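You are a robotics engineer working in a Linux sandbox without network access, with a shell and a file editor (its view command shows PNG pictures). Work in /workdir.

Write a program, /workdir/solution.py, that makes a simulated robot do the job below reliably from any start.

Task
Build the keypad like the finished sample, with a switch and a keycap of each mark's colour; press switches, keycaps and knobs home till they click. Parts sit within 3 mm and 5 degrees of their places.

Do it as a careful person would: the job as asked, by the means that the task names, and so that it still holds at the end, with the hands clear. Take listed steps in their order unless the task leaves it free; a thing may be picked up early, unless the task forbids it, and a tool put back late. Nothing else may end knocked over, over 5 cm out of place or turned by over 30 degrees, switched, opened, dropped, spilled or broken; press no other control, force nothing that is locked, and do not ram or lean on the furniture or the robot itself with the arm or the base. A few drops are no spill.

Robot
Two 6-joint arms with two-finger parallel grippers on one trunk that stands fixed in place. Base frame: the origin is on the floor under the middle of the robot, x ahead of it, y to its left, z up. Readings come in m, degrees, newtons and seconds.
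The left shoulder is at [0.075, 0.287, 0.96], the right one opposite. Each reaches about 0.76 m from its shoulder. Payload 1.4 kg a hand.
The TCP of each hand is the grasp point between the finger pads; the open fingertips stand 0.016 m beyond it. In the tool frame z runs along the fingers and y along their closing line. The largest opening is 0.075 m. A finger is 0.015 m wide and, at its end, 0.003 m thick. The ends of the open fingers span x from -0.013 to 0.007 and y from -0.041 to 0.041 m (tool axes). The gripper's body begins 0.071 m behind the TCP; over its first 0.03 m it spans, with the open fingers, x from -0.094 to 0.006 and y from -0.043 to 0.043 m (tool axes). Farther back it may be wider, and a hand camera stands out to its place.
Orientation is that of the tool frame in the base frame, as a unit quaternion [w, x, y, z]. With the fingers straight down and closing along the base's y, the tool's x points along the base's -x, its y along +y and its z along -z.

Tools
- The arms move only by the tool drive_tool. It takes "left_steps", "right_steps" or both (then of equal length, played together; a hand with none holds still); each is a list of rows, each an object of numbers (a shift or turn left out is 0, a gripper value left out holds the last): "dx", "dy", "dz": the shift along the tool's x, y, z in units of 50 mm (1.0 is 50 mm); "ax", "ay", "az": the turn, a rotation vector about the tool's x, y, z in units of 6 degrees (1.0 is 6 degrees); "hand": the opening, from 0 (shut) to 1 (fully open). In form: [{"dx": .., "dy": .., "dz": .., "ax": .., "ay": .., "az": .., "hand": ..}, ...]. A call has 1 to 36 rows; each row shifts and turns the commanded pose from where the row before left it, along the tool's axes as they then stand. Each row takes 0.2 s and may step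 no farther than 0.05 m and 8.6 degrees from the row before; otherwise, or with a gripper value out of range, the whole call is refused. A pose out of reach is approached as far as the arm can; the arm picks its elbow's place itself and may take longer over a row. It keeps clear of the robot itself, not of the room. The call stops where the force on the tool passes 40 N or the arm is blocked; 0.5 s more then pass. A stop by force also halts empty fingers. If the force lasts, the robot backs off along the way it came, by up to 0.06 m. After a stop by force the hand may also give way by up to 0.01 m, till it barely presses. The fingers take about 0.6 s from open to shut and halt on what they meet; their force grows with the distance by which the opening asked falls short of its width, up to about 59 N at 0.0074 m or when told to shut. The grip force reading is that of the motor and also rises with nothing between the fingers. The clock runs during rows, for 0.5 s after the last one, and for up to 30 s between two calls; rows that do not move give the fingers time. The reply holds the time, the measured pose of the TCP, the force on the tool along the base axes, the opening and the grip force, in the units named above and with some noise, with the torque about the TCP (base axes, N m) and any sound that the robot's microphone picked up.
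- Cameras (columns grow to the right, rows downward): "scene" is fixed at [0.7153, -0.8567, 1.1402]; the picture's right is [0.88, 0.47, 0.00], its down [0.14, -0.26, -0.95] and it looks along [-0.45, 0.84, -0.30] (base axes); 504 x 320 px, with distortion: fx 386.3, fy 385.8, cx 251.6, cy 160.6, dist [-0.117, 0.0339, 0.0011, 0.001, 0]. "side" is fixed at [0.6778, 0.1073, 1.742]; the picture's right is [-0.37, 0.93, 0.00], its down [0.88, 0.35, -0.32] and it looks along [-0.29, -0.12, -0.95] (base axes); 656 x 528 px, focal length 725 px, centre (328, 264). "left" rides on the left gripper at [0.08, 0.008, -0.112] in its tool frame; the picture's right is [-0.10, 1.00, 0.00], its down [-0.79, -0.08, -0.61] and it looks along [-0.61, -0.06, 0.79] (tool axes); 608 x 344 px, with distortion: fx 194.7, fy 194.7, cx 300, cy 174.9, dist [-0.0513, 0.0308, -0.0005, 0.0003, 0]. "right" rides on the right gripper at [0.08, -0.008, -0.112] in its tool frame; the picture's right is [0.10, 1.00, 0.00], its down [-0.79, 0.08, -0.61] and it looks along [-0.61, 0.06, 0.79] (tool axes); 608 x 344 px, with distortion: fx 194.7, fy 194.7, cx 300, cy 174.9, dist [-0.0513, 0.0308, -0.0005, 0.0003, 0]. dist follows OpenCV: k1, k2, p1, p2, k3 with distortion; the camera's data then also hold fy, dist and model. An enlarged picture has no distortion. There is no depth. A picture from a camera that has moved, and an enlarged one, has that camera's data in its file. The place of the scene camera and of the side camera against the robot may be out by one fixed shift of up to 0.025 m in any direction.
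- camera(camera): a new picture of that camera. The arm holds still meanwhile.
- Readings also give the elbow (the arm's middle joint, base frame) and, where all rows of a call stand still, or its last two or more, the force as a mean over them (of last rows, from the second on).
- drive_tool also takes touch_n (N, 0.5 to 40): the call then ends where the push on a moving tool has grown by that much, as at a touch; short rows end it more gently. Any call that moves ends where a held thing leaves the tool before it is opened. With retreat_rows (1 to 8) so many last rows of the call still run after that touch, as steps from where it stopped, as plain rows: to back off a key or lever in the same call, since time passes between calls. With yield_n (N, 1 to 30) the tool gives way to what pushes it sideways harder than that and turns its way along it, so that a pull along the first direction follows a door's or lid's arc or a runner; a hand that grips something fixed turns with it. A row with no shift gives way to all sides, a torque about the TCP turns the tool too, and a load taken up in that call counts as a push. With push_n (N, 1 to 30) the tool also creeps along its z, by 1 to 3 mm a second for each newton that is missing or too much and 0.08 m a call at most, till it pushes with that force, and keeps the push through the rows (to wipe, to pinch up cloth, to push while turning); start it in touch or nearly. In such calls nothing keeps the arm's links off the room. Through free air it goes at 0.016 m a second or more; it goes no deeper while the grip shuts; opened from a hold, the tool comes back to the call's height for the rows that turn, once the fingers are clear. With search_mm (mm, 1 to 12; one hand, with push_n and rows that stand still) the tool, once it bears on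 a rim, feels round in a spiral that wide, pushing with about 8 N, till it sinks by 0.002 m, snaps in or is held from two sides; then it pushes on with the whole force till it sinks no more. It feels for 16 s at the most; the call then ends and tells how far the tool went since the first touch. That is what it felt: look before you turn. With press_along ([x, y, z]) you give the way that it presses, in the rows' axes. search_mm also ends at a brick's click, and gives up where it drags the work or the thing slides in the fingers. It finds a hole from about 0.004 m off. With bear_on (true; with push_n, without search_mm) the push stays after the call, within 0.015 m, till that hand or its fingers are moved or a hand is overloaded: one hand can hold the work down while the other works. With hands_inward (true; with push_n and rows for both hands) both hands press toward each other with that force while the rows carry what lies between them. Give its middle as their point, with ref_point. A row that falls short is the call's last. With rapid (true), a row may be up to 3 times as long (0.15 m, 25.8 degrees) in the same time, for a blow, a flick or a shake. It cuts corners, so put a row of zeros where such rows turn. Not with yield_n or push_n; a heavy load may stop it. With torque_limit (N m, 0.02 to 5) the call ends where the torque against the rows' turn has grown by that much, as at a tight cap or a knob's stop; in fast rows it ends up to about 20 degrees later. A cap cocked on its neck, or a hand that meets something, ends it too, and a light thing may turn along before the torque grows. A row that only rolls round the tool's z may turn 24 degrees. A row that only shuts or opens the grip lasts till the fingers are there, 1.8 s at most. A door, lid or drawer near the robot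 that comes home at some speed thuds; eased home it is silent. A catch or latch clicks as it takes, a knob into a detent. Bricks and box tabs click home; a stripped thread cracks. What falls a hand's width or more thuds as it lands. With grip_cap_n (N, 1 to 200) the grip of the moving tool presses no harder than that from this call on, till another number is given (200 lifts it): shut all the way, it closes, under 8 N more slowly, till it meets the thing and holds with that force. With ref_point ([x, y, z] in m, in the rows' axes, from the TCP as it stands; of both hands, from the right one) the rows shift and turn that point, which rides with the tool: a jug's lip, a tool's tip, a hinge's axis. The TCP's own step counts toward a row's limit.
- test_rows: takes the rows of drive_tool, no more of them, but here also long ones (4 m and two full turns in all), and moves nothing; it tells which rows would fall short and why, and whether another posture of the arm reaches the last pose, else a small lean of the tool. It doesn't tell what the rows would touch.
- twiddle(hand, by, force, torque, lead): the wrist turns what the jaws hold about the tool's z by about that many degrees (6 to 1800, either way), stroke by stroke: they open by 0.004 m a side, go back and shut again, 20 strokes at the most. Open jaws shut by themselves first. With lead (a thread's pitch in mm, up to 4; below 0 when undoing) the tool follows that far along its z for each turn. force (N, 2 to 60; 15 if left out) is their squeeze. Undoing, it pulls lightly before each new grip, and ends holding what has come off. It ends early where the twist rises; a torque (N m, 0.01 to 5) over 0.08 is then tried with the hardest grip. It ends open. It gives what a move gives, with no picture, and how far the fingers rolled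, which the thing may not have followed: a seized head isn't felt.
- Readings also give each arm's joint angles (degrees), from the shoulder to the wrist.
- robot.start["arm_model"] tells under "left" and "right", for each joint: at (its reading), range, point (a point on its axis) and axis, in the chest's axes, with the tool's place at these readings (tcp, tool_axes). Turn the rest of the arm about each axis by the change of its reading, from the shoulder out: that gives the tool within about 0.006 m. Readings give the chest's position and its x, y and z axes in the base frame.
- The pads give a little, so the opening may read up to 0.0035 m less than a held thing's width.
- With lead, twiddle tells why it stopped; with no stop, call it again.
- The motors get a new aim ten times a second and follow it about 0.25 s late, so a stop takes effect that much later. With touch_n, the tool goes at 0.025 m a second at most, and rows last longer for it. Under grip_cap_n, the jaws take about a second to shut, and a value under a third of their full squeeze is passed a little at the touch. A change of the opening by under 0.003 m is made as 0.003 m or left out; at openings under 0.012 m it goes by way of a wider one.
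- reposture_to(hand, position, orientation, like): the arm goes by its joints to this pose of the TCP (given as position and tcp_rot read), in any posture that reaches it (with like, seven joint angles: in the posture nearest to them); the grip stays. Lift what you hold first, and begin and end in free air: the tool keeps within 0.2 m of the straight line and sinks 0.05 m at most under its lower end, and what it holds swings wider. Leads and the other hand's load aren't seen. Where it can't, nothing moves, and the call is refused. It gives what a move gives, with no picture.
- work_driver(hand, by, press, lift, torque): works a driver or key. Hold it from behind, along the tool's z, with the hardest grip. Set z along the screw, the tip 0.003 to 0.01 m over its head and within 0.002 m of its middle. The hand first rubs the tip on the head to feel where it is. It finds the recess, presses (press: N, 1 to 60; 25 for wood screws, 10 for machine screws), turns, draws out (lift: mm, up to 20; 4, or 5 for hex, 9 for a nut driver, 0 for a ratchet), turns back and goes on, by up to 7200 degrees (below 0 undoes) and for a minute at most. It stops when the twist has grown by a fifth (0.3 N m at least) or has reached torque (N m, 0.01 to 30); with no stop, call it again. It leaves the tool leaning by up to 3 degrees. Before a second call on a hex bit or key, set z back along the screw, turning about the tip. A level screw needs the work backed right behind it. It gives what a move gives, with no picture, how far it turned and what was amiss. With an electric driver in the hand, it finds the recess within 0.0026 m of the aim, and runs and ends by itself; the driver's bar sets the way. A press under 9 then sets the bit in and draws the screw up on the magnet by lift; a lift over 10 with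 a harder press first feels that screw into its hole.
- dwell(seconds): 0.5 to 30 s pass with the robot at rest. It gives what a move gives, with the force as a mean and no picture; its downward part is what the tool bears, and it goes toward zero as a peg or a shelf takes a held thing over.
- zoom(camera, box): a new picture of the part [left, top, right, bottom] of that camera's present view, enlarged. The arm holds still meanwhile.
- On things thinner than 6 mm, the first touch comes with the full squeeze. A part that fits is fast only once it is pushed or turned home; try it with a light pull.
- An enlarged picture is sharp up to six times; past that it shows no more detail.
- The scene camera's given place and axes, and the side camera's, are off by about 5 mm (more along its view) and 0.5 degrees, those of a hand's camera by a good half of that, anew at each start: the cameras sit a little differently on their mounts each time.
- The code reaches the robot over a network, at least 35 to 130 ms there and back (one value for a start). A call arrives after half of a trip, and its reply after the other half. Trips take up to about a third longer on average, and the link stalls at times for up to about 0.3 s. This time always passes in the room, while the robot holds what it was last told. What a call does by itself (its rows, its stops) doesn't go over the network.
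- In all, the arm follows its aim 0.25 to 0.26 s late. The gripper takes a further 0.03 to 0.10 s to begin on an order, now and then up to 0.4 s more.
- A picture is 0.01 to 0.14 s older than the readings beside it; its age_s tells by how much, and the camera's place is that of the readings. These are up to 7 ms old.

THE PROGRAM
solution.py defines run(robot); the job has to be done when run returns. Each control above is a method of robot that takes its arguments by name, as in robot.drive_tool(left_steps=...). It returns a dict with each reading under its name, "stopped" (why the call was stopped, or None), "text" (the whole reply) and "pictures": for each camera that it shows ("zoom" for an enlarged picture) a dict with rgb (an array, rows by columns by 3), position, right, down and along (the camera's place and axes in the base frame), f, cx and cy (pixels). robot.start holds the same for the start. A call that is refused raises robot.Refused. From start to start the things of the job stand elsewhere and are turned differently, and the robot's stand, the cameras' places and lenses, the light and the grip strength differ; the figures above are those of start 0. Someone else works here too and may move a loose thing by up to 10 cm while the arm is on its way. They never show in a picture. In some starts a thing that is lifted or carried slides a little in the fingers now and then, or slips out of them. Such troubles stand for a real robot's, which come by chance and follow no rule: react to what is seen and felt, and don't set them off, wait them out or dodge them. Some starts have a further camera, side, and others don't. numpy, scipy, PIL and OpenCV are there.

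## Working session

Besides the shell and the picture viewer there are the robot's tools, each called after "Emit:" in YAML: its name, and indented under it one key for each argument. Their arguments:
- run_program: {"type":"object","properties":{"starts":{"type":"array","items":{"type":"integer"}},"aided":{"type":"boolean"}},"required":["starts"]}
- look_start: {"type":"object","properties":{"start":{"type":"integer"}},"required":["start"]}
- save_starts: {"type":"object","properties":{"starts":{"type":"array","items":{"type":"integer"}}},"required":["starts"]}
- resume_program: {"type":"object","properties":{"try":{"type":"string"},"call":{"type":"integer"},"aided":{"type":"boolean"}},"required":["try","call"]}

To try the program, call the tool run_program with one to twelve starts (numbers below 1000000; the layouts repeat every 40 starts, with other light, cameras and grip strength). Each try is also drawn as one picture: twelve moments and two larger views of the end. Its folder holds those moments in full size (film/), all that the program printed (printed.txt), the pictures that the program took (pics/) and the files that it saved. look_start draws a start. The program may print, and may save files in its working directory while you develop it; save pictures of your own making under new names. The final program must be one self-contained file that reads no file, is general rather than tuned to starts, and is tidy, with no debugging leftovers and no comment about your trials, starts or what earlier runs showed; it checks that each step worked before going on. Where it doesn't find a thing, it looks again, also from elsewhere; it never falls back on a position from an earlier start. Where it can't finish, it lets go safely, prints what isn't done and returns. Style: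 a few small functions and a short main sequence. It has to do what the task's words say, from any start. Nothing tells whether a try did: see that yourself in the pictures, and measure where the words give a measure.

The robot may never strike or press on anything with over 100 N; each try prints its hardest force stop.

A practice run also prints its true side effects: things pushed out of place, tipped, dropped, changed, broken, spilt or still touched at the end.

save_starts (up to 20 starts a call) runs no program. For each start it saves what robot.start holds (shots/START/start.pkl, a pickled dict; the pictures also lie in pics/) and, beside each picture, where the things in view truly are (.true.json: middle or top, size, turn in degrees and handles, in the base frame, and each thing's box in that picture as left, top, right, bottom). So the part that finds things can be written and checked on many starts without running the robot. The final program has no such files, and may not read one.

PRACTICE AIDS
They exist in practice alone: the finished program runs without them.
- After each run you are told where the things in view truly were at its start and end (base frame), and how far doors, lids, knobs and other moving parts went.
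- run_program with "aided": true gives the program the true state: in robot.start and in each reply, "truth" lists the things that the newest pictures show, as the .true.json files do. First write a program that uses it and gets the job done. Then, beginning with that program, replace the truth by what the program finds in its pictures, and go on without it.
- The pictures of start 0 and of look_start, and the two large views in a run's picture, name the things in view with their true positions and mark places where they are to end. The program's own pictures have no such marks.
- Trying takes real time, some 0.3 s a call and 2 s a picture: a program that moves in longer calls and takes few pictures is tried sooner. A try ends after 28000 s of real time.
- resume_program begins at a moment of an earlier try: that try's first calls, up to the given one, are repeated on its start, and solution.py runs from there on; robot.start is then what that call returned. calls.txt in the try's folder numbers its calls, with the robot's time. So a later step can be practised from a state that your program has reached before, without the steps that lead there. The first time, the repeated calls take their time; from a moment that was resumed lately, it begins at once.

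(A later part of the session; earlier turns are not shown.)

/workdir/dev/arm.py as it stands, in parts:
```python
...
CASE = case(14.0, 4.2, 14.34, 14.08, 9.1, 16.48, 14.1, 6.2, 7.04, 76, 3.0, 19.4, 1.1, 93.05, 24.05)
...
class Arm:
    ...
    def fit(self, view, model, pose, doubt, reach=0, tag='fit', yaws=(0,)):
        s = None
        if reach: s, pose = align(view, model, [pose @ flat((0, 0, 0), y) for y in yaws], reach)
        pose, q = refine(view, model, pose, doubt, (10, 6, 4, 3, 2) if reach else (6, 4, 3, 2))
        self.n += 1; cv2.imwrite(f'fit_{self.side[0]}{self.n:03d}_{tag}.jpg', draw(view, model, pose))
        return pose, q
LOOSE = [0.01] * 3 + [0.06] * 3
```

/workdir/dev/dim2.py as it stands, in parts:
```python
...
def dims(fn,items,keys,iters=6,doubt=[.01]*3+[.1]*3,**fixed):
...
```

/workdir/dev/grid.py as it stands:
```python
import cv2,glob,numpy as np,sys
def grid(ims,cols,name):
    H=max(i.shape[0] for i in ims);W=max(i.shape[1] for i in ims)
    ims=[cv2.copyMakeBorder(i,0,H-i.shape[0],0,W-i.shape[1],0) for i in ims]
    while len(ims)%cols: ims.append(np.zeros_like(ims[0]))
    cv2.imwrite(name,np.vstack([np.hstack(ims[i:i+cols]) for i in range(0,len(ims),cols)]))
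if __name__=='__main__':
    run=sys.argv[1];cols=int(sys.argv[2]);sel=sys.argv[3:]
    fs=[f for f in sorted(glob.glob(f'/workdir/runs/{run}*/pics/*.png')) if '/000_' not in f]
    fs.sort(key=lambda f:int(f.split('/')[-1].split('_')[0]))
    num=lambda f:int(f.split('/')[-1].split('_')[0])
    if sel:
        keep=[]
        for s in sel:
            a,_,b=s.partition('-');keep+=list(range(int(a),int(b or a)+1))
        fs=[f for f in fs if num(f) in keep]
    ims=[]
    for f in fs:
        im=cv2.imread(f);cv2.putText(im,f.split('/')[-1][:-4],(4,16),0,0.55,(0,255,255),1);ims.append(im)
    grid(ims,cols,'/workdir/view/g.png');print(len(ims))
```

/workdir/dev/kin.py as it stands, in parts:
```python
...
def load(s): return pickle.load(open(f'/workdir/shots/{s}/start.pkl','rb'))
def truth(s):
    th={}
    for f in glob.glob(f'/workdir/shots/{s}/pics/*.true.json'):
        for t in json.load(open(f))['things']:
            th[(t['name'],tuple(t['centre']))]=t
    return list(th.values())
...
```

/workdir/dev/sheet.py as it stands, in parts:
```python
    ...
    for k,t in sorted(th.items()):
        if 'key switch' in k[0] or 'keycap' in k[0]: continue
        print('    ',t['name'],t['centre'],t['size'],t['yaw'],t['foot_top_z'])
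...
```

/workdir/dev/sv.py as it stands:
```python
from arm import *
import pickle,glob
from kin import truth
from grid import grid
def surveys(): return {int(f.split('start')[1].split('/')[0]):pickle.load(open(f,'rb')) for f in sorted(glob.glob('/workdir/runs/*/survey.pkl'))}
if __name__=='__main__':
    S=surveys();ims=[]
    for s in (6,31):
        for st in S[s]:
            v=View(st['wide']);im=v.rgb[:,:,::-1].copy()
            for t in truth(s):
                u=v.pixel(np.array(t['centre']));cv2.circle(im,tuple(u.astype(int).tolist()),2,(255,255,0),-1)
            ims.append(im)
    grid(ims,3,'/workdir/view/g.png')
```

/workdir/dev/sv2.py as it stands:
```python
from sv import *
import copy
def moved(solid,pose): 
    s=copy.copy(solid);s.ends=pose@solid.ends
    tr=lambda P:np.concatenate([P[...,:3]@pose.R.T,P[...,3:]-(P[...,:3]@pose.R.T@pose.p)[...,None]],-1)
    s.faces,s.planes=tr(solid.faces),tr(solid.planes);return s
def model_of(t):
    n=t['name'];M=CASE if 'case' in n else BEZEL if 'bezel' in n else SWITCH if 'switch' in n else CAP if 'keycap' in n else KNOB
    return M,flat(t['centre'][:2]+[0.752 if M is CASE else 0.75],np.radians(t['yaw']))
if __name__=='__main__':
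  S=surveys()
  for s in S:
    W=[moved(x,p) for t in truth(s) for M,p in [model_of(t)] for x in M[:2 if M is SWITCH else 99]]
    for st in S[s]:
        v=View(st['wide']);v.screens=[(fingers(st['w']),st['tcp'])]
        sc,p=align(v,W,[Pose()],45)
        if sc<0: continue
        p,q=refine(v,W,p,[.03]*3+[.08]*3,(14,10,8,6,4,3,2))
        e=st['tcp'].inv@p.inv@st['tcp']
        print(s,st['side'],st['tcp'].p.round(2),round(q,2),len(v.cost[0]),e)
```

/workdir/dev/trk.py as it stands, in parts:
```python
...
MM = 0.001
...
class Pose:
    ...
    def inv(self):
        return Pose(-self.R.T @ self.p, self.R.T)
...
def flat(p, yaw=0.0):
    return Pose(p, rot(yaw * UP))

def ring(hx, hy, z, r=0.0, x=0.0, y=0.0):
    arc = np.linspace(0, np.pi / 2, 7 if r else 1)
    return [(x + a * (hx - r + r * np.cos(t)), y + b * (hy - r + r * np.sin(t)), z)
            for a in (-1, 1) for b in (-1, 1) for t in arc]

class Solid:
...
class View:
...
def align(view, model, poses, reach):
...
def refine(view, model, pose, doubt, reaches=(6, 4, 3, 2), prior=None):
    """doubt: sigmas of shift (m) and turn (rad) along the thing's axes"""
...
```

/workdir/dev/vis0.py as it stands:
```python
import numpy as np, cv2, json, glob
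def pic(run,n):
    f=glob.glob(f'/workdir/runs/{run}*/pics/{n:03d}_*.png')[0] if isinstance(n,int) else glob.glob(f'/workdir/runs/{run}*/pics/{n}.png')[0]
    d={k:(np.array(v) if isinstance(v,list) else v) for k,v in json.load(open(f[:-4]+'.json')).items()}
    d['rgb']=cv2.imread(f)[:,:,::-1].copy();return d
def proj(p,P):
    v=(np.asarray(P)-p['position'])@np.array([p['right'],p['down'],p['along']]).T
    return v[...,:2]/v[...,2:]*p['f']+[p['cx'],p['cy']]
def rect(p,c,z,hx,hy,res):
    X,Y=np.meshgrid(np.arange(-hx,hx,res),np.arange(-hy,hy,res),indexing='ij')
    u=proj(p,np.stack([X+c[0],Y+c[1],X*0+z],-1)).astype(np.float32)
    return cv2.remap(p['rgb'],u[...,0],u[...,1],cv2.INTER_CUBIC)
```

View /workdir/view/g.png

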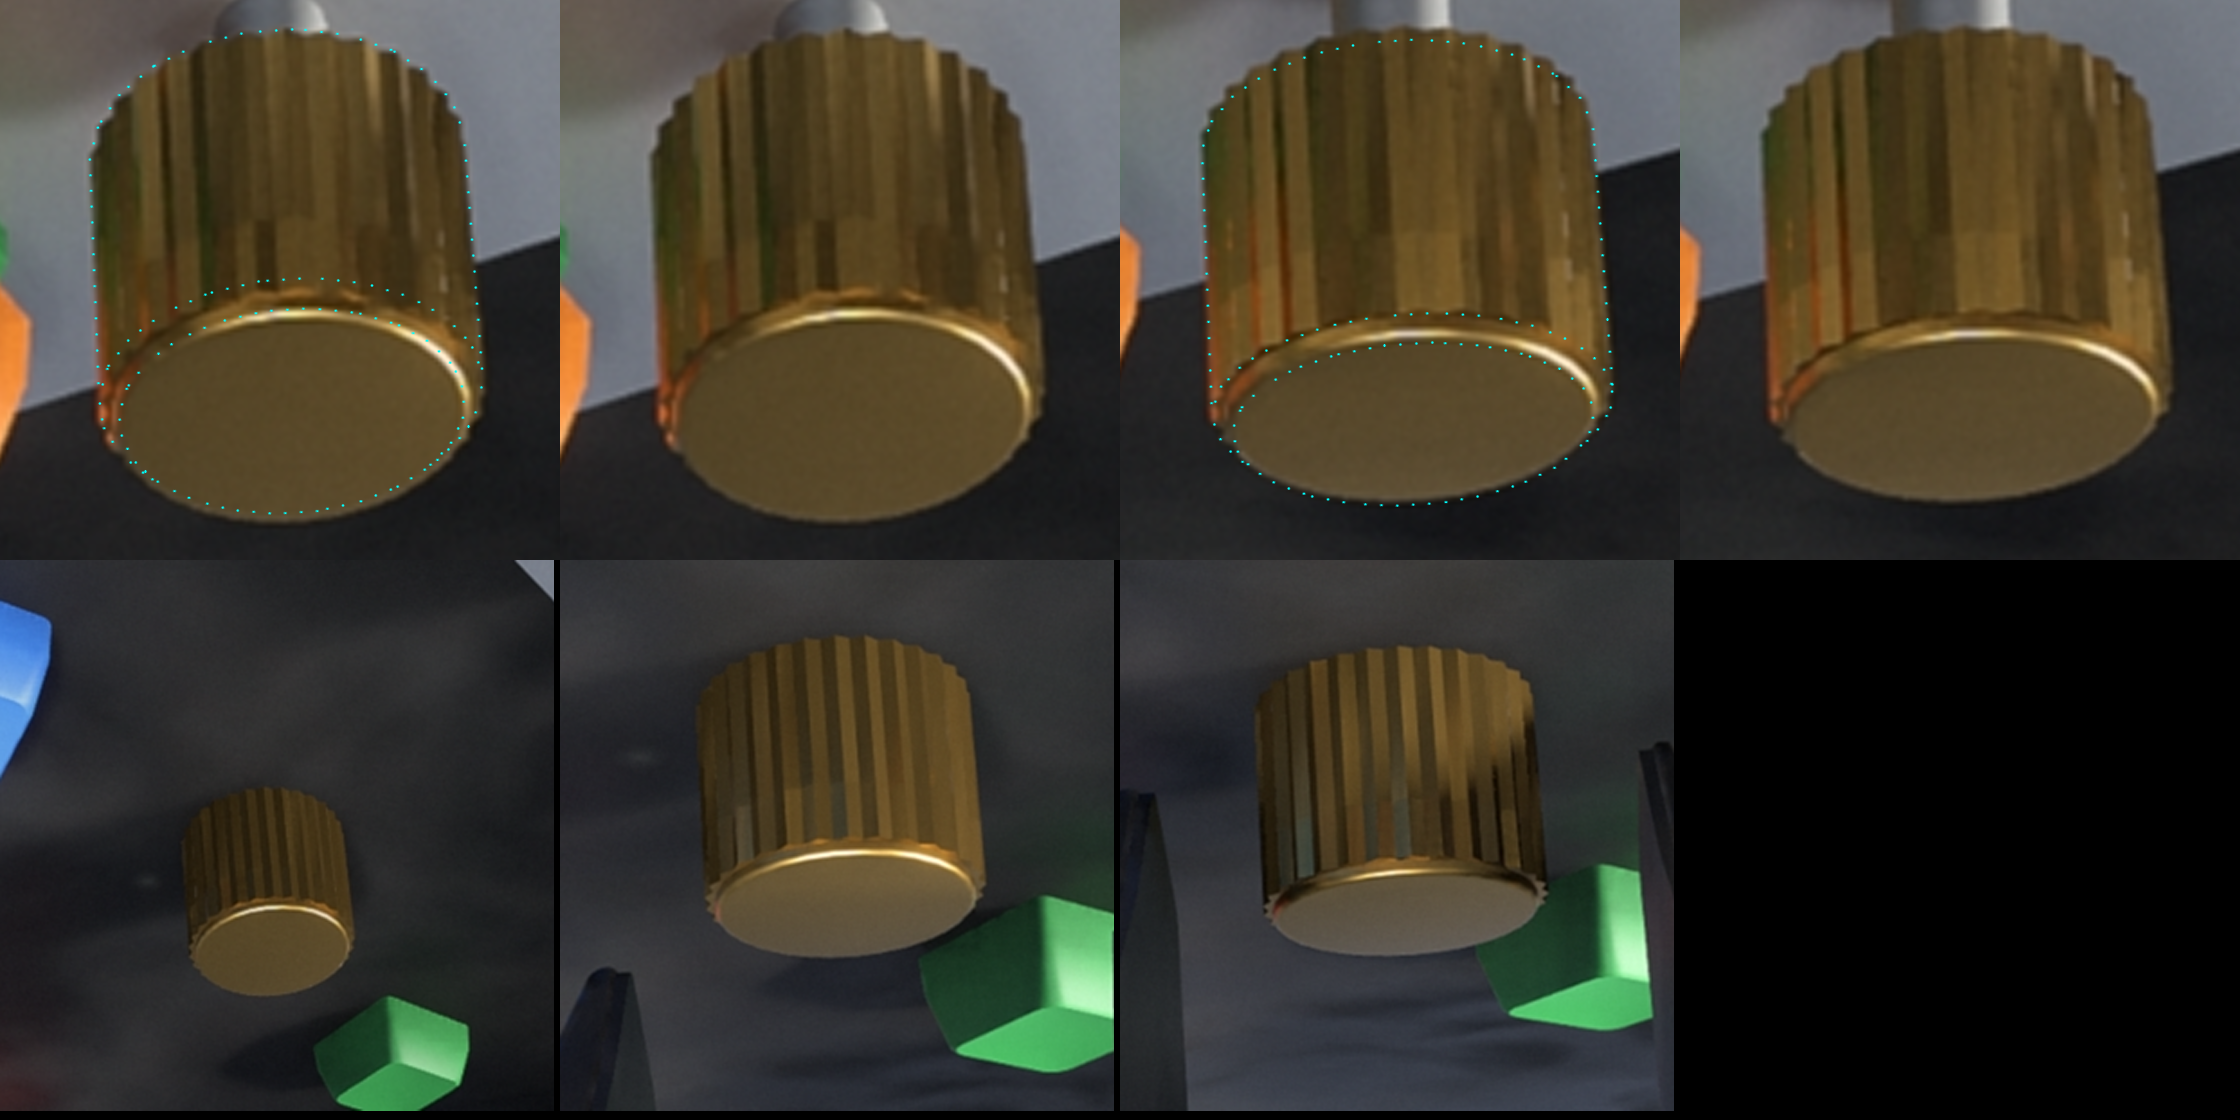

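```bash
cd /workdir/dev; cat > k2.py <<'E'
from dim2 import *
from arm import CASE,LOOSE,MM
def knob2(r=9.9,z0=0.1,h1=15.3,rt=9.0,h=16.):
    return [Solid(ring(r,r,z0,r),ring(r,r,h1,r),ring(rt,rt,h,rt),crease=50)]
I=[]
for n,z in ((144,22),(128,23.5)):
    v=View(pic('020',n));s,p=align(v,CASE,[flat([0.52,0.07,0.752],np.radians(y)) for y in(-92,-90,-88)],70);p,q=refine(v,CASE,p,LOOSE,(10,8,6,4,3,2))
    k=p@flat([-0.076,0,z*MM]);I.append([v,k])
    for M in (knob2(),knob2(9.95),knob2(rt=9.2)):
        o,q=refine(v,M,k,[.01]*3+[.01,.01,1e-4]);print(n,k.inv@o,round(q,2))
M=dims(knob2,I,['r','z0','h1','rt','h'],5,[1e-5]*3+[1e-4]*3)
for v,k in I:
    o,q=refine(v,M,k,[.01]*3+[.01,.01,1e-4]);print(k.inv@o,round(q,2))
for n in (104,107,109):
    v=View(pic('020',n));s,p=align(v,M,[flat([0.545,-0.075,0.75])],70)
    for m in (M,knob2()):
      for t in (.005,.03): o,q=refine(v,m,p,[.01]*3+[t,t,1e-4],(10,6,4,3,2));print(n,o,round(q,2))
E
python3 k2.py
```

```text
144 <[-0.18 -0.36  0.78] [-0.06  0.12  0.  ]> 0.75
144 <[-0.01  0.1   0.47] [ 0.19  0.12 -0.  ]> 0.8
144 <[-0.01  0.03  0.41] [0.   0.02 0.  ]> 0.89
128 <[-0.29 -0.72  0.63] [-0.18  0.59 -0.  ]> 0.76
128 <[-0.04 -0.14  0.33] [ 0.24  0.05 -0.  ]> 0.79
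128 <[-0.03 -0.17  0.25] [-0.12  0.08 -0.  ]> 0.93
{'r': 9.98, 'z0': 0.49, 'h1': 15.18, 'rt': 9.42, 'h': 16.11} [0.88 0.91] [0.02 0.05 0.19 0.03 0.03]
<[ 0.08  0.27 -0.07] [ 0.17 -0.08 -0.  ]> 0.88
<[ 0.04  0.03 -0.07] [ 0.3  -0.18  0.  ]> 0.9
104 <[548.67 -80.67 756.41] [-2.2  -1.48 -0.52]> 0.75
104 <[548.41 -80.65 756.51] [-2.61 -0.7  -0.54]> 0.79
104 <[548.57 -80.53 756.85] [-2.27 -1.87 -0.51]> 0.71
104 <[547.02 -79.47 757.88] [-0.79  1.53 -0.55]> 0.69
107 <[547.77 -79.89 756.65] [-2.42 -1.03 -0.62]> 0.81
107 <[547.67 -79.88 756.66] [-2.57 -0.72 -0.63]> 0.83
107 <[548.19 -80.08 756.77] [-2.39 -1.72 -0.61]> 0.63
107 <[547.73 -79.9  756.95] [-2.72 -1.22 -0.63]> 0.71
109 <[547.37 -79.58 756.42] [-2.26 -1.33 -0.72]> 0.73
109 <[547.23 -79.56 756.45] [-2.62 -0.91 -0.73]> 0.74
109 <[547.25 -79.47 756.76] [-1.92 -1.34 -0.71]> 0.66
109 <[546.85 -79.23 756.89] [-2.11 -0.62 -0.73]> 0.7
```

```bash
mkdir -p /workdir/dev/src; cd /workdir/dev/src; cat > a_head.py <<'E'
"""Builds the keypad with two arms, guided by the cameras on their wrists.

Things are found by fitting the edges of their shapes to the pictures. The hand, the part in it and
the seat are measured in one and the same picture, so the errors of the arm's readings drop out.
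"""
import copy
from dataclasses import dataclass
from functools import cached_property
from itertools import product

import cv2
import numpy as np
from scipy.optimize import linear_sum_assignment
from scipy.spatial import ConvexHull
from scipy.spatial.transform import Rotation

MM = 0.001
DEG = np.pi / 180
UP = np.array([0.0, 0.0, 1.0])
TABLE = 0.75
HUES = {"red": 2, "orange": 27, "yellow": 50, "green": 134, "blue": 218, "purple": 268}


class Setback(Exception):
    """A step did not work out, and the part has to be begun anew."""


# ---------------------------------------------------------------- poses and shapes

def rot(vector):
    return cv2.Rodrigues(np.array(vector, float))[0]


def rotvec(R):
    return Rotation.from_matrix(R).as_rotvec()


def norm(vector):
    return np.linalg.norm(vector, axis=-1)


class Pose:
    def __init__(self, p=(0, 0, 0), R=np.eye(3)):
        self.p, self.R = np.array(p, float), np.array(R, float)

    def __matmul__(self, other):
        if isinstance(other, Pose):
            return Pose(self @ other.p, self.R @ other.R)
        return np.asarray(other) @ self.R.T + self.p

    @property
    def inv(self):
        return Pose(-self.R.T @ self.p, self.R.T)

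    @property
    def yaw(self):
        return np.arctan2(self.R[1, 0], self.R[0, 0])

    @property
    def lean(self):
        return np.arccos(min(1.0, self.R[2, 2]))

    def moved(self, shift):
        return Pose(self.p + shift, self.R)

    def raised(self, height):
        return self.moved(height * UP)

    def turned(self, yaw):
        return Pose(self.p, self.R @ rot(yaw * UP))


def flat(x, y, z, yaw=0.0):
    return Pose((x, y, z), rot(yaw * UP))


def ring(hx, hy, z, r=0.0, x=0.0, y=0.0):
    """Corners of a level rectangle with half sides hx and hy, rounded by r."""
    arc = np.linspace(0, np.pi / 2, 7 if r else 1)
    return [(x + a * (hx - r + r * np.cos(t)), y + b * (hy - r + r * np.sin(t)), z)
            for a, b, t in product((-1, 1), (-1, 1), arc)]


class Solid:
    """The convex hull of points given in millimetres. A shape is a list of solids."""

    def __init__(self, *rings, crease=25):
        self.points = np.unique(np.vstack(rings).round(4), axis=0) * MM
        hull = ConvexHull(self.points)
        face, corner = np.nonzero(hull.neighbors > np.arange(len(hull.neighbors))[:, None])
        sides = hull.equations[np.c_[face, hull.neighbors[face, corner]]]
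        ends = self.points[hull.simplices[face[:, None], (corner[:, None] + [1, 2]) % 3]]
        bend = np.arccos(np.clip((sides[:, 0, :3] * sides[:, 1, :3]).sum(1), -1, 1)) / DEG
        self.sides, self.ends, self.sharp = sides[bend > 0.01], ends[bend > 0.01], bend[bend > 0.01] > crease
        self.planes = np.unique(hull.equations.round(7), axis=0)

    def at(self, pose):
        solid, back = copy.copy(self), np.vstack([np.c_[pose.inv.R, pose.inv.p], [0, 0, 0, 1]])
        solid.points, solid.ends = pose @ self.points, pose @ self.ends
        solid.sides, solid.planes = self.sides @ back, self.planes @ back
        return solid

    def edges(self, eye):
        facing = (self.sides @ np.r_[eye, 1] > 0).sum(1)
        return self.ends[(facing == 1) | (facing == 2) & self.sharp]

    def hides(self, eye, points, grow):
        slope = (points - eye) @ self.planes[:, :3].T + 1e-12
        cut = (grow - self.planes @ np.r_[eye, 1]) / slope
        return np.where(slope < 0, cut, 0).max(1) < np.where(slope > 0, cut, 1).min(1).clip(None, 1)

    def clearance(self, points):
        return (points @ self.planes[:, :3].T + self.planes[:, 3]).max(-1)


def placed(shape, pose):
    return [solid.at(pose) for solid in shape]


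def prism(hx, hy, z0, z1, r=0.0, x=0.0, y=0.0):
    return Solid(ring(hx, hy, z0, r, x, y), ring(hx, hy, z1, r, x, y))


def patch(hx, hy, z, r=0.0, x=0.0, y=0.0):
    return Solid(ring(hx, hy, z - 0.02, r, x, y), ring(hx, hy, z, r, x, y), crease=180)


def fingers(opening):
    corners = [(7, 0, 15.3), (7, 2.8, 15.3), (-5, 0, 15.3), (-5, 2.8, 15.3), (6.3, 1.4, 16), (6.3, 2.1, 16),
               (-4.3, 1.4, 16), (-4.3, 2.1, 16), (7, 0, -6), (7, 6.5, -6), (-27.5, 0, -6), (-27.5, 6.5, -6)]
    return [Solid([(x, side * (y + opening / MM / 2), z) for x, y, z in corners]) for side in (-1, 1)]


SOCKETS = (np.arange(6) - 2.5) * 19.05
POSTS = (-76.0, 76.0)
CASE_FOOT = TABLE + 2 * MM
MARKS = [patch(7.04, 4.55, 14, x=x, y=-16.48) for x in SOCKETS]
CASE = ([prism(93.05, 24.05, 0, 14, 4.2)] + MARKS + [patch(7.17, 7.17, 14, x=x) for x in SOCKETS]
        + [Solid(ring(7.05, 0.01, 3.86, x=x, y=-24.05), ring(7.05, 0.01, 10.06, x=x, y=-24.05), crease=180)
           for x in SOCKETS]
        + [Solid(ring(3, 3, 14, 3, x), ring(3, 3, 32.3, 3, x), ring(1.9, 1.9, 33.4, 1.9, x)) for x in POSTS])


@dataclass(eq=False)
class Kind:
    """A sort of part. Lengths are in metres, heights are counted from the part's foot."""
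    name: str
    shape: list
    turns: int      # in how many ways round it fits
    width: float    # between the fingers
    height: float
    grip: float     # height of the fingertips on it
    home: float     # height of its foot in the case, once it is home
    rim: float      # how far above home it comes to rest if it misses its seat
    plunge: float   # how far it may be lowered beyond that without being pressed
    clicks: bool = True


SWITCH = Kind("switch", [prism(6.92, 6.92, 0.55, 5),
                         Solid(ring(7.8, 7.8, 5), ring(7.8, 7.8, 7), ring(6.62, 6.62, 11.2), crease=10),
                         patch(3.6, 3.6, 11.22), prism(2.05, 0.68, 11.2, 15.05), prism(0.68, 2.05, 11.2, 15.05)],
              4, 0.0156, 0.015, 0.0048, 0.0094, 0.0050, 0.006)
KEYCAP = Kind("keycap", [Solid(ring(9, 9, 0, 1.3), ring(8.72, 8.72, 4.2, 1.5), ring(7.22, 7.22, 9.5, 1.7), crease=40)],
              4, 0.018, 0.0095, 0.0046, 0.0204, 0.0042, 0.006)
BEZEL = Kind("bezel", [prism(93, 24, 0, 8, 4.2), patch(58.4, 10.33, 8, 1.5)] + [patch(3.4, 3.4, 8, 3.4, x) for x in POSTS],
             2, 0.048, 0.008, 0.0025, 0.014, 0.0194, 0.010, clicks=False)
KNOB = Kind("knob", [Solid(ring(9.98, 9.98, 0.49, 9.98), ring(9.98, 9.98, 15.18, 9.98), ring(9.42, 9.42, 16.11, 9.42),
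                           crease=50)],
            24, 0.020, 0.016, 0.0055, 0.022, 0.0114, 0.009)
SEATS = [(kind, flat(x * MM, 0, kind.home))
         for kind, places in ((SWITCH, SOCKETS), (KEYCAP, SOCKETS), (BEZEL, [0]), (KNOB, POSTS)) for x in places]
SAMPLE = CASE + [solid for kind, seat in SEATS if kind is not SWITCH for solid in placed(kind.shape, seat)]


E
cat > b_view.py <<'E'
# ---------------------------------------------------------------- pictures

def grain(image, blur):
    """The direction of the edge at each pixel, as a vector of the doubled angle."""
    gx, gy = (cv2.Sobel(image, -1, i, 1 - i) / 8 for i in (1, 0))
    xx, xy, yy = ((a * b).sum(2) for a, b in ((gx, gx), (gx, gy), (gy, gy)))
    return cv2.GaussianBlur(np.dstack([xx - yy, 2 * xy]) / (xx + yy + 4.0 ** 2)[..., None], (0, 0), blur)


def stencil(pixels, normals):
    """What grain() gives for an outline, and the pixel of its upper left corner."""
    pixels = pixels.round().astype(int)
    corner = pixels.min(0)
    image = np.zeros((*(pixels.max(0) - corner + 1)[::-1], 2), np.float32)
    nx, ny = normals.T
    np.add.at(image, tuple((pixels - corner).T[::-1]), np.c_[nx * nx - ny * ny, 2 * nx * ny] / len(pixels))
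    return image, corner


def hue_gap(a, b):
    return np.abs((a - b + 180) % 360 - 180)


class View:
    """A picture without distortion. Its screens are solids known to stand in the line of sight."""

    def __init__(self, picture, pose, screens=()):
        self.rgb, self.pose, self.screens = picture["rgb"], pose, list(screens)
        self.f, self.centre = picture["f"], np.array([picture["cx"], picture["cy"]]) - 0.5
        self.size = np.array(self.rgb.shape[1::-1])

    @cached_property
    def smooth(self):
        return cv2.GaussianBlur(self.rgb.astype(np.float32), (0, 0), 0.8)

    @cached_property
    def grain(self):
        return grain(self.smooth, 1.5)

    @cached_property
    def hues(self):
        """The hue of each pixel under white light; NaN where it has hardly any colour."""
        pixels = self.smooth[::4, ::4].reshape(-1, 3) + 4
        cast = np.median(pixels / pixels.mean(1, keepdims=True), axis=0).astype(np.float32)
        hue, saturation, value = cv2.split(cv2.cvtColor(self.smooth / cast.clip(0.85, 1.15), cv2.COLOR_RGB2HSV))
        return np.where((saturation > 0.33) & (saturation * value > 20), hue, np.nan)

    def pixel(self, points):
        v = self.pose.inv @ points
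        return v[..., :2] / np.maximum(v[..., 2:], MM) * self.f + self.centre

    def ground(self, pixel, height):
        ray = self.pose.R @ np.r_[pixel - self.centre, self.f]
        return self.pose.p + ray * (height - self.pose.p[2]) / min(ray[2], -1.0)

    def scale(self, point):
        return self.f / max((self.pose.inv @ point)[2], MM)

    def shows(self, points, border=3):
        pixels = self.pixel(points)
        seen = np.all((pixels > border) & (pixels < self.size - 1 - border), axis=1)
        for solid in self.screens:
            seen[seen] = ~solid.hides(self.pose.p, points[seen], 0.5 * MM)
        return seen

    def outline(self, shape, pose, step=4.0):
        """Points on the visible edges of a shape, in its own frame, with their normals in the picture."""
        eye = pose.inv @ self.pose.p
        ends = np.vstack([solid.edges(eye) for solid in shape] + [np.zeros((1, 2, 3))])
        span = np.diff(self.pixel(pose @ ends), axis=1)[:, 0]
        length = np.minimum(norm(span), 2000) + 1e-9
        total = np.r_[0, np.cumsum(length)]
        at = np.arange(step / 2, total[-1], step)
        k = np.searchsorted(total, at) - 1
        points = ends[k, 0] + (ends[k, 1] - ends[k, 0]) * ((at - total[k]) / length[k])[:, None]
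        seen = self.shows(pose @ points)
        for solid in shape:
            seen[seen] = ~solid.hides(eye, points[seen], -0.04 * MM)
        return points[seen], (span[k, ::-1] * [1, -1] / norm(span[k])[:, None])[seen]

    def align(self, shape, poses, reach):
        """Of the poses, each slid by up to so many pixels, the one whose outline suits the picture best."""
        field = cv2.copyMakeBorder(self.grain, *[reach] * 4, cv2.BORDER_CONSTANT)
        best, found = -1.0, poses[0]
        for pose in poses:
            points, normals = self.outline(shape, pose)
            if len(points) < 12:
                continue
            pixels = self.pixel(pose @ points)
            image, (x, y) = stencil(pixels, normals)
            window = field[y:y + image.shape[0] + 2 * reach, x:x + image.shape[1] + 2 * reach]
            _, score, _, at = cv2.minMaxLoc(cv2.matchTemplate(window, image, cv2.TM_CCORR))
            if score > best:
                a, b = (np.r_[pixels.mean(0) - self.centre + slide, self.f] for slide in (0, np.array(at) - reach))
                best, found = score, self.pose @ Pose(R=rot(np.cross(a / norm(a), b / norm(b)))) @ self.pose.inv @ pose
        return found

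    def nearest_edges(self, pixels, normals, reach):
        """How far along each normal the next edge lies, and how clear it is (0 to 1)."""
        steps = np.arange(-reach - 2, reach + 3)
        across, along = pixels[:, None] + steps[:, None] * normals[:, None], normals[:, None, ::-1] * [1, -1]
        profile = sum(cv2.remap(self.smooth, (across + k * along).astype(np.float32), None, cv2.INTER_LINEAR,
                                borderMode=cv2.BORDER_REPLICATE) for k in (-2, 0, 2)) / 3
        slope = norm(profile[:, 2:] - profile[:, :-2])
        before, peak, after = slope[:, :-2], slope[:, 1:-1], slope[:, 2:]
        clear = peak ** 2 / (peak ** 2 + 10 ** 2) * ((peak >= before) & (peak > after))
        pick = np.arange(len(pixels)), np.argmax(clear * peak ** 0.3 * np.exp(-(steps[2:-2] / reach) ** 2), axis=1)
        fine = 0.5 * (before - after)[pick] / np.minimum((before + after - 2 * peak)[pick], -1e-6)
        return steps[2:-2][pick[1]] + fine.clip(-1, 1), clear[pick]

    def refine(self, shape, prior, shift, turn, reaches=(8, 6, 4, 3, 2)):
        """Draws a shape onto the edges in the picture, allowing for about that much shift and turn.

        Returns the pose and the share of the outline that lies on an edge.
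        """
        pose, stiffness = prior, np.diag(np.r_[shift * np.ones(3), turn * np.ones(3)] ** -2)
        for reach in reaches:
            points, normals = self.outline(shape, pose)
            if len(points) < 12:
                return prior, 0.0
            pixels = self.pixel(pose @ points)
            offset, clear = self.nearest_edges(pixels, normals, reach)
            edges = pixels + offset[:, None] * normals
            for _ in range(3):
                local, drift = self.pose.inv @ pose, prior.inv @ pose
                v = local @ points
                miss = ((edges - self.pixel(pose @ points)) * normals).sum(1)
                pull = np.c_[normals, -(normals * v[:, :2]).sum(1) / v[:, 2]] * (self.f / v[:, 2:]) @ local.R
                J = np.c_[pull, np.cross(points, pull)]
                weighted = J.T * (clear / (1 + (5 * miss / reach) ** 2) / 0.8 ** 2)
                step = np.linalg.solve(weighted @ J + stiffness,
                                       weighted @ miss - stiffness @ np.r_[drift.p, rotvec(drift.R)])
                pose = pose @ Pose(step[:3], rot(step[3:]))
        return pose, float(np.mean(clear * (np.abs(miss) < 1)))

    def mask(self, shape, pose):
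        image = np.zeros(self.rgb.shape[:2], np.uint8)
        for solid in shape:
            corners = self.pixel(pose @ solid.points).clip(-5000, 5000).round().astype(np.int32)
            cv2.fillConvexPoly(image, cv2.convexHull(corners), 1)
        return image > 0

    def hue(self, shape, pose):
        """The prevailing hue within a shape's outline; NaN if most of it has none."""
        hues = self.hues[self.mask(shape, pose)]
        if np.isfinite(hues).sum() < max(4, 0.25 * len(hues)):
            return np.nan
        return float(np.nanmedian((hues + 40) % 360) - 40)


E
cat > c_find.py <<'E'
# ---------------------------------------------------------------- finding things

@dataclass(eq=False)
class Part:
    kind: Kind
    colour: str
    pose: Pose
    quality: float


AREA = np.array([[0.18, -0.48], [0.74, 0.62]])


def slab_outlines(view, cell=2.5 * MM):
    """Places on the table, as (x, y, yaw), where the picture hints at the outline of a keypad."""
    xs, ys = np.meshgrid(np.arange(*AREA[:, 0], cell), np.arange(*AREA[:, 1], cell))
    points = np.dstack([xs, ys, np.full_like(xs, TABLE + 0.014)])
    seen = view.shows(points.reshape(-1, 3), 6).reshape(xs.shape)
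    top = cv2.remap(view.smooth, view.pixel(points).astype(np.float32), None, cv2.INTER_LINEAR)
    field = cv2.copyMakeBorder(grain(top, 1.2) * seen[..., None], *[50] * 4, cv2.BORDER_CONSTANT)
    rim = np.array([(x, 24 * s, 0, 1) for x in range(-90, 91, 3) for s in (-1, 1)]
                   + [(93 * s, y, 1, 0) for y in np.arange(-21, 22, 1.5) for s in (-1, 1)])
    best, yaws = np.zeros(xs.shape), np.zeros(xs.shape)
    for yaw, scale in product(np.arange(0, 180, 5) * DEG, (0.92, 1.0, 1.08)):
        R = rot(yaw * UP)[:2, :2]
        image, (x, y) = stencil(rim[:, :2] @ R.T * scale * MM / cell, rim[:, 2:] @ R.T)
        score = cv2.matchTemplate(field, image, cv2.TM_CCORR)[50 + y:, 50 + x:][:xs.shape[0], :xs.shape[1]]
        yaws[score > best], best = yaw, np.maximum(best, score)
    for _ in range(8):
        at = np.unravel_index(best.argmax(), best.shape)
        if best[at] < 0.2:
            break
        yield xs[at], ys[at], yaws[at]
        best[np.hypot(xs - xs[at], ys - ys[at]) < 0.02] = 0


def find_slabs(view, shapes):
    """The best fit in a picture, as (pose, quality), of each of the named shapes that it shows."""
    fits = []
    for (x, y, yaw), (name, shape) in product(slab_outlines(view), shapes.items()):
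        for half_turn in (0,) if name == "bezel" else (0, np.pi):
            guess = flat(x, y, CASE_FOOT, yaw + half_turn)
            pose = view.align(shape, [guess.turned(k * DEG) for k in (-3, 0, 3)], 14)
            pose, quality = view.refine(shape, pose, 0.015, 3 * DEG, (10, 8, 6, 4, 3, 2))
            if abs(pose.p[2] - TABLE) < 0.04 and pose.lean < 9 * DEG:
                fits.append((quality * view.shows(pose @ shape[0].points + 0.015 * UP).mean() ** 0.3, name, pose))
    found = {}
    for quality, name, pose in sorted(fits, key=lambda fit: -fit[0]):
        if quality > 0.5 and name not in found and all(norm((pose.p - p.p)[:2]) > 0.045 for p, _ in found.values()):
            found[name] = pose, quality
    return found


def colour_spots(view, covered):
    """Places on the table where the picture shows a patch of colour of about a part's size."""
    hues = np.where(covered, np.nan, view.hues)
    spots = []
    for hue, spread in ((0, 14), (42, 28), (134, 45), (218, 25), (268, 25)):
        mask = cv2.morphologyEx((hue_gap(hues, hue) <= spread).astype(np.uint8), cv2.MORPH_CLOSE, np.ones((3, 3)))
        _, _, stats, middles = cv2.connectedComponentsWithStats(mask)
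        for (_, _, w, h, area), middle in zip(stats[1:], middles[1:]):
            spot = view.ground(middle, TABLE + 0.007)
            scale = view.scale(spot) * MM
            inside = np.all((spot[:2] > AREA[0]) & (spot[:2] < AREA[1]))
            if inside and area > max(20, 35 * scale ** 2) and max(w, h) < 70 * scale:
                spots.append(spot)
    return spots


def identify(view, spot):
    """The part that stands at a spot of colour, with the quality of its fit."""
    fits = []
    reach = int(9 * MM * view.scale(spot)) + 2
    for kind in (SWITCH, KEYCAP, KNOB):
        yaws = [0] if kind is KNOB else np.arange(0, 90, 9) * DEG
        pose = view.align(kind.shape, [flat(*spot[:2], TABLE, yaw) for yaw in yaws], reach)
        pose, quality = view.refine(kind.shape, pose, 0.01, doubt(kind), (4, 3, 2))
        hue = view.hue(kind.shape, pose)
        if np.isfinite(hue) and (kind is not KNOB or 20 < hue < 60):
            colour = "brass" if kind is KNOB else min(HUES, key=lambda name: hue_gap(HUES[name], hue))
            fits.append(Part(kind, colour, pose, quality))
    return max(fits, key=lambda part: part.quality, default=None)


def doubt(kind):
    """How far a part that stands on the table may be turned from where it is expected."""
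    return np.array([1.2, 1.2, 0.01 if kind is KNOB else 4]) * DEG


def find_parts(view, covered):
    parts = []
    found = filter(None, (identify(view, spot) for spot in colour_spots(view, covered)))
    for part in sorted(found, key=lambda part: -part.quality):
        if part.quality > 0.35 and all(norm((part.pose.p - other.pose.p)[:2]) > 0.014 for other in parts):
            parts.append(part)
    return parts


E
cd ..; cat > mk.sh <<'E'
cd /workdir/dev; cat src/*.py > prog.py
E
sh mk.sh; cat > t1.py <<'E'
import prog as P,numpy as np,cv2,time,sys
from sv import surveys,truth,grid
np.set_printoptions(precision=3,suppress=True,linewidth=170)
def mkview(st,key='wide'):
    p=st[key];pose=P.Pose(p['position'],P.Rotation.from_matrix(np.array([p['right'],p['down'],p['along']]).T).as_matrix())
    tcp=P.Pose(st['tcp'].p,st['tcp'].R);return P.View(p,pose,P.placed(P.fingers(st['w']),tcp) if key=='wide' else []),tcp
if __name__=='__main__':
  S=surveys()
  for s in S:
    T={t['name'][7:]:t for t in truth(s) if 'keypad' in t['name']}
    for i,st in enumerate(S[s]):
        v,tcp=mkview(st);t0=time.time()
        F=P.find_slabs(v,{'case':P.CASE,'bezel':P.BEZEL.shape,'sample':P.SAMPLE})
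        print(s,i,f'{time.time()-t0:.1f}s',*[f"| {n} {q:.2f} {((p.p-(T[n]['centre'] if n in T else 0))[:2]*1000).round()} z{(p.p[2]-.75)*1000:.0f} y{(np.degrees(p.yaw)-(T[n]['yaw'] if n in T else 0)+180)%360-180:.0f}" for n,(p,q) in F.items()])
E
python3 t1.py
```

```text
11 0 3.9s
11 1 3.6s | bezel 0.98 [ 7. -7.] z9 y-178 | case 0.68 [ 8. -2.] z17 y3 | sample 0.67 [576. 305.] z20 y90
11 2 3.5s | sample 0.77 [583. 320.] z14 y92
11 3 3.6s
11 4 3.4s | sample 0.61 [464.  92.] z-16 y86
11 5 3.2s | bezel 0.73 [-5. -8.] z0 y-180 | case 0.65 [-3. -5.] z-4 y0
14 0 3.8s
14 1 3.4s | sample 0.87 [571. 165.] z-3 y-89 | case 0.82 [-0.  6.] z-5 y2 | bezel 0.79 [-1.  7.] z0 y2
14 2 3.2s | sample 0.67 [581. 157.] z7 y92
14 3 3.6s
14 4 3.8s
14 5 3.4s | bezel 0.99 [ 2. -2.] z-2 y-1 | case 0.74 [ 3. -3.] z-0 y-0
2 0 3.5s | bezel 0.87 [-1. -6.] z3 y-179
2 1 3.4s | bezel 0.88 [ 5. -7.] z-0 y-179 | sample 0.67 [525. 305.] z6 y-89
2 2 3.4s | sample 0.75 [532. 312.] z7 y91 | case 0.71 [9. 3.] z3 y1
2 3 3.3s | bezel 0.81 [ 5. 10.] z1 y-179
2 4 2.9s | bezel 0.73 [-9. 18.] z23 y-179
2 5 3.0s
3 0 3.3s | bezel 0.71 [13. -3.] z10 y-175
3 1 3.1s | sample 0.91 [525. 201.] z8 y95 | case 0.86 [ 17. -10.] z15 y5 | bezel 0.76 [ 18. -16.] z12 y-175
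3 2 3.0s | sample 0.77 [549. 212.] z15 y-85
3 3 3.1s
3 4 3.1s | bezel 0.84 [-1.  4.] z5 y-178
3 5 3.0s | case 0.84 [ 1. -2.] z6 y3 | bezel 0.74 [ 1. -5.] z2 y-178
31 0 3.0s | bezel 0.68 [-20.  19.] z-4 y179
31 1 3.1s | sample 0.89 [564. 224.] z-9 y-89 | bezel 0.87 [-8. 12.] z-8 y-178 | case 0.77 [-8. 16.] z-18 y2
31 2 3.1s | sample 0.89 [569. 208.] z-2 y-88
31 3 3.4s
31 4 3.3s
31 5 3.4s | bezel 0.86 [6. 1.] z0 y179 | case 0.83 [ 7. -2.] z2 y-1
6 0 3.5s | bezel 0.92 [4. 7.] z-0 y-0
6 1 3.5s | sample 0.89 [533. 217.] z7 y-90 | case 0.67 [6. 8.] z-4 y-0
6 2 3.3s | sample 0.73 [530. 216.] z-0 y90
6 3 3.3s | bezel 0.80 [-5. 11.] z-5 y0
6 4 3.6s | bezel 0.51 [ 5. -9.] z8 y-2
6 5 3.1s | case 0.75 [-2. -4.] z4 y-3
```

```bash
cd /workdir/dev; cat > t2.py <<'E'
from t1 import *
from sv2 import model_of,moved,align,refine,View,Pose,fingers,SWITCH
import pickle,os,collections
S=surveys();H=collections.defaultdict(list);tot=collections.Counter()
cache=pickle.load(open('slabs.pkl','rb')) if os.path.exists('slabs.pkl') else {}
SH={'case':P.CASE,'bezel':P.BEZEL.shape,'sample':P.SAMPLE}
for s in S:
    T=[t for t in truth(s) if 'keypad' not in t['name']];seen=collections.Counter();o=''
    for i,st in enumerate(S[s]):
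        v,tcp=mkview(st);t0=time.time()
        if (s,i) not in cache: cache[s,i]={n:(p.p,p.R,q) for n,(p,q) in P.find_slabs(v,SH).items()}
        cov=np.zeros(v.rgb.shape[:2],bool)
        for n,(p,R,q) in cache[s,i].items():
            if n!='bezel': cov|=v.mask(SH[n],P.Pose(p,R))
        t0=time.time();parts=P.find_parts(v,cov);tot['t']+=time.time()-t0
        for p in parts:
            nm=lambda t:t['name'].replace('key switch','switch')
            same=[t for t in T if nm(t)==f'{p.colour} {p.kind.name}'];d=lambda t:np.linalg.norm(p.pose.p[:2]-t['centre'][:2])
            t=min(same,key=d,default=None);n=min(T,key=d)
            if t and d(t)<0.032:
                seen[id(t)]+=1;tot['ok']+=1;H[p.colour].append(v.hue(p.kind.shape,p.pose));H['q'+p.kind.name].append(p.quality);H['d'].append(d(t)*1000)
                if p.kind is not P.KNOB: H['yaw'].append((np.degrees(p.pose.yaw)-t['yaw']+45)%90-45)
            else: tot['bad']+=1;o+=f"\n  {i} {p.colour} {p.kind.name} {p.quality:.2f} {p.pose.p} hue {v.hue(p.kind.shape,p.pose):.0f} near {nm(n)} {d(n)*1000:.0f}"
    print(s,'missed',[t['name'] for t in T if not seen[id(t)]],o)
pickle.dump(cache,open('slabs.pkl','wb'))
print(tot)
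for k in H: print(k,np.percentile(H[k],[0,10,50,90,100]).round(2))
E
python3 t2.py
```

```text
11 missed ['red key switch', 'yellow key switch'] 
  0 orange keycap 0.90 [ 0.433 -0.078  0.75 ] hue 30 near orange switch 26
  1 green keycap 0.88 [0.464 0.324 0.743] hue 132 near green switch 8
  1 red keycap 0.88 [0.493 0.273 0.744] hue 4 near red switch 11
  1 orange keycap 0.81 [ 0.428 -0.082  0.748] hue 30 near orange switch 24
  1 blue keycap 0.80 [0.54  0.098 0.749] hue 219 near blue switch 19
  1 red switch 0.45 [ 0.58  -0.211  0.753] hue 3 near red keycap 35
  2 yellow keycap 0.87 [0.511 0.361 0.739] hue 52 near yellow switch 15
  2 red keycap 0.74 [0.495 0.272 0.743] hue 3 near red switch 13
  2 blue keycap 0.56 [0.581 0.071 0.747] hue 216 near blue switch 68
  2 red keycap 0.56 [0.574 0.114 0.756] hue 1 near blue switch 53
  2 blue keycap 0.39 [0.576 0.092 0.753] hue 217 near blue switch 55
  3 green keycap 0.84 [0.468 0.334 0.748] hue 125 near green switch 18
  4 orange keycap 0.86 [ 0.41  -0.07   0.747] hue 30 near orange switch 6
  5 purple keycap 0.83 [ 0.52  -0.023  0.739] hue 270 near purple switch 4
14 missed ['blue key switch'] 
  0 purple keycap 0.74 [0.464 0.101 0.748] hue 278 near purple switch 14
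  1 purple keycap 0.93 [0.479 0.093 0.733] hue 269 near purple switch 4
  1 green keycap 0.81 [0.411 0.074 0.729] hue 136 near green switch 4
  1 blue keycap 0.70 [0.413 0.152 0.728] hue 216 near blue switch 4
  3 red keycap 0.90 [0.41  0.21  0.744] hue 6 near red switch 13
  3 green keycap 0.89 [0.423 0.064 0.748] hue 129 near green switch 19
  3 blue keycap 0.87 [0.422 0.139 0.748] hue 210 near blue switch 13
  4 blue keycap 0.78 [0.418 0.149 0.75 ] hue 214 near blue switch 5
  4 green keycap 0.74 [0.413 0.076 0.75 ] hue 128 near green switch 4
  5 yellow keycap 0.78 [0.573 0.014 0.747] hue 47 near yellow switch 8
  5 yellow keycap 0.74 [0.607 0.178 0.755] hue 50 near purple switch 157
  5 brass knob 0.71 [0.607 0.106 0.754] hue 38 near yellow switch 101
  5 purple keycap 0.63 [0.606 0.156 0.756] hue 271 near purple switch 146
2 missed ['yellow key switch', 'purple key switch'] 
  0 red keycap 0.78 [0.377 0.197 0.742] hue 5 near red switch 5
  0 orange keycap 0.77 [0.42  0.349 0.746] hue 27 near orange switch 3
  0 blue switch 0.48 [0.466 0.037 0.75 ] hue 218 near blue keycap 3
  1 green keycap 0.83 [0.437 0.207 0.735] hue 131 near green switch 7
  1 purple keycap 0.77 [ 0.564 -0.017  0.748] hue 266 near purple switch 17
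  1 yellow keycap 0.75 [ 0.515 -0.045  0.746] hue 48 near yellow switch 18
  1 orange keycap 0.61 [0.527 0.167 0.746] hue 24 near green switch 106
  1 yellow keycap 0.61 [0.565 0.15  0.746] hue 46 near brass knob 120
  1 blue keycap 0.59 [0.583 0.141 0.747] hue 220 near brass knob 111
  1 purple keycap 0.59 [0.546 0.158 0.745] hue 267 near orange keycap 125
  1 red keycap 0.53 [0.614 0.129 0.741] hue 2 near brass knob 105
  1 red switch 0.49 [0.597 0.13  0.75 ] hue 2 near brass knob 102
  2 green keycap 0.64 [0.44  0.201 0.739] hue 133 near green switch 12
  3 green keycap 0.90 [0.439 0.213 0.746] hue 128 near green switch 10
  3 orange keycap 0.83 [0.427 0.357 0.747] hue 26 near orange switch 9
  4 blue keycap 0.91 [ 0.422 -0.016  0.75 ] hue 215 near blue switch 31
  5 purple keycap 0.85 [0.564 0.019 0.751] hue 270 near brass knob 18
  5 yellow keycap 0.83 [ 0.512 -0.011  0.748] hue 49 near yellow switch 27
  5 blue keycap 0.81 [ 0.423 -0.026  0.741] hue 217 near blue switch 22
  5 brass knob 0.54 [0.595 0.063 0.75 ] hue 37 near brass knob 37
3 missed ['red key switch', 'orange key switch'] 
  0 orange keycap 0.91 [ 0.371 -0.003  0.742] hue 38 near orange switch 25
  0 green keycap 0.78 [0.386 0.308 0.745] hue 128 near green switch 16
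  0 blue keycap 0.72 [0.365 0.088 0.74 ] hue 209 near blue switch 15
  1 purple keycap 0.86 [0.588 0.048 0.749] hue 268 near purple switch 26
  1 red keycap 0.74 [0.453 0.162 0.734] hue 3 near red switch 15
  1 red keycap 0.62 [ 0.658 -0.148  0.755] hue 3 near red keycap 54
  1 orange keycap 0.58 [ 0.647 -0.226  0.754] hue 27 near orange keycap 67
  1 brass knob 0.36 [ 0.371 -0.008  0.745] hue 30 near orange switch 29
  2 red keycap 0.89 [0.474 0.156 0.741] hue 3 near red switch 35
  2 purple switch 0.69 [0.611 0.045 0.749] hue 268 near purple switch 49
  2 orange keycap 0.38 [0.662 0.229 0.758] hue 22 near purple switch 199
  3 green keycap 0.82 [0.447 0.132 0.754] hue 129 near green keycap 33
  3 yellow keycap 0.76 [0.416 0.17  0.749] hue 50 near red switch 29
  4 blue keycap 0.78 [0.354 0.112 0.744] hue 215 near blue switch 12
  4 orange keycap 0.72 [0.356 0.023 0.744] hue 29 near orange switch 10
31 missed [] 
  0 blue keycap 0.85 [ 0.443 -0.136  0.745] hue 216 near blue keycap 37
  0 brass knob 0.60 [ 0.435 -0.203  0.746] hue 38 near brass knob 42
  1 green keycap 0.63 [ 0.623 -0.152  0.749] hue 134 near brass knob 13
  1 brass knob 0.60 [ 0.595 -0.112  0.743] hue 40 near brass knob 36
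  1 brass knob 0.55 [ 0.502 -0.147  0.747] hue 47 near red keycap 29
  2 blue keycap 0.93 [0.491 0.276 0.728] hue 217 near blue switch 11
  2 purple keycap 0.91 [0.481 0.185 0.734] hue 268 near purple switch 16
  4 green keycap 0.77 [0.395 0.092 0.745] hue 123 near green switch 11
  5 red keycap 0.68 [ 0.387 -0.033  0.74 ] hue 3 near red switch 11
  5 brass knob 0.55 [0.614 0.164 0.754] hue 36 near yellow switch 125
6 missed ['purple key switch'] 
  1 green keycap 0.93 [0.59  0.03  0.747] hue 132 near green switch 11
  1 red keycap 0.87 [0.461 0.241 0.735] hue 3 near red switch 19
  1 purple keycap 0.74 [0.412 0.282 0.745] hue 268 near purple switch 13
  1 yellow keycap 0.74 [ 0.467 -0.099  0.739] hue 50 near yellow switch 10
  1 yellow keycap 0.51 [ 0.597 -0.218  0.752] hue 39 near brass knob 28
  1 red switch 0.36 [ 0.491 -0.134  0.751] hue 3 near red keycap 20
  2 red keycap 0.93 [0.454 0.224 0.732] hue 3 near red switch 7
  2 purple keycap 0.76 [0.408 0.27  0.733] hue 268 near purple switch 3
  3 purple keycap 0.82 [0.406 0.275 0.741] hue 275 near purple switch 5
  3 red keycap 0.75 [0.444 0.235 0.746] hue 5 near red switch 9
  4 blue keycap 0.76 [ 0.363 -0.055  0.745] hue 214 near blue switch 7
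  5 yellow keycap 0.84 [ 0.461 -0.095  0.743] hue 55 near yellow switch 6
Counter({'ok': 130, 'bad': 84, 't': 7.423451662063599})
purple [266.34 267.23 269.35 275.52 277.06]
qkeycap [0.43 0.67 0.86 0.94 0.98]
d [ 0.61  2.74  8.62 20.69 31.82]
yaw [-7.28 -2.76  1.05  4.24  8.77]
green [120.19 126.06 129.85 133.13 133.71]
qswitch [0.6  0.66 0.75 0.81 0.92]
brass [36.91 37.85 39.01 39.8  40.26]
qknob [0.5  0.59 0.77 0.88 0.94]
blue [210.08 212.81 216.05 218.32 220.2 ]
yellow [46.51 46.76 49.44 55.03 56.92]
orange [23.95 25.9  28.21 33.93 37.19]
red [2.19 2.77 3.29 7.04 7.74]
```

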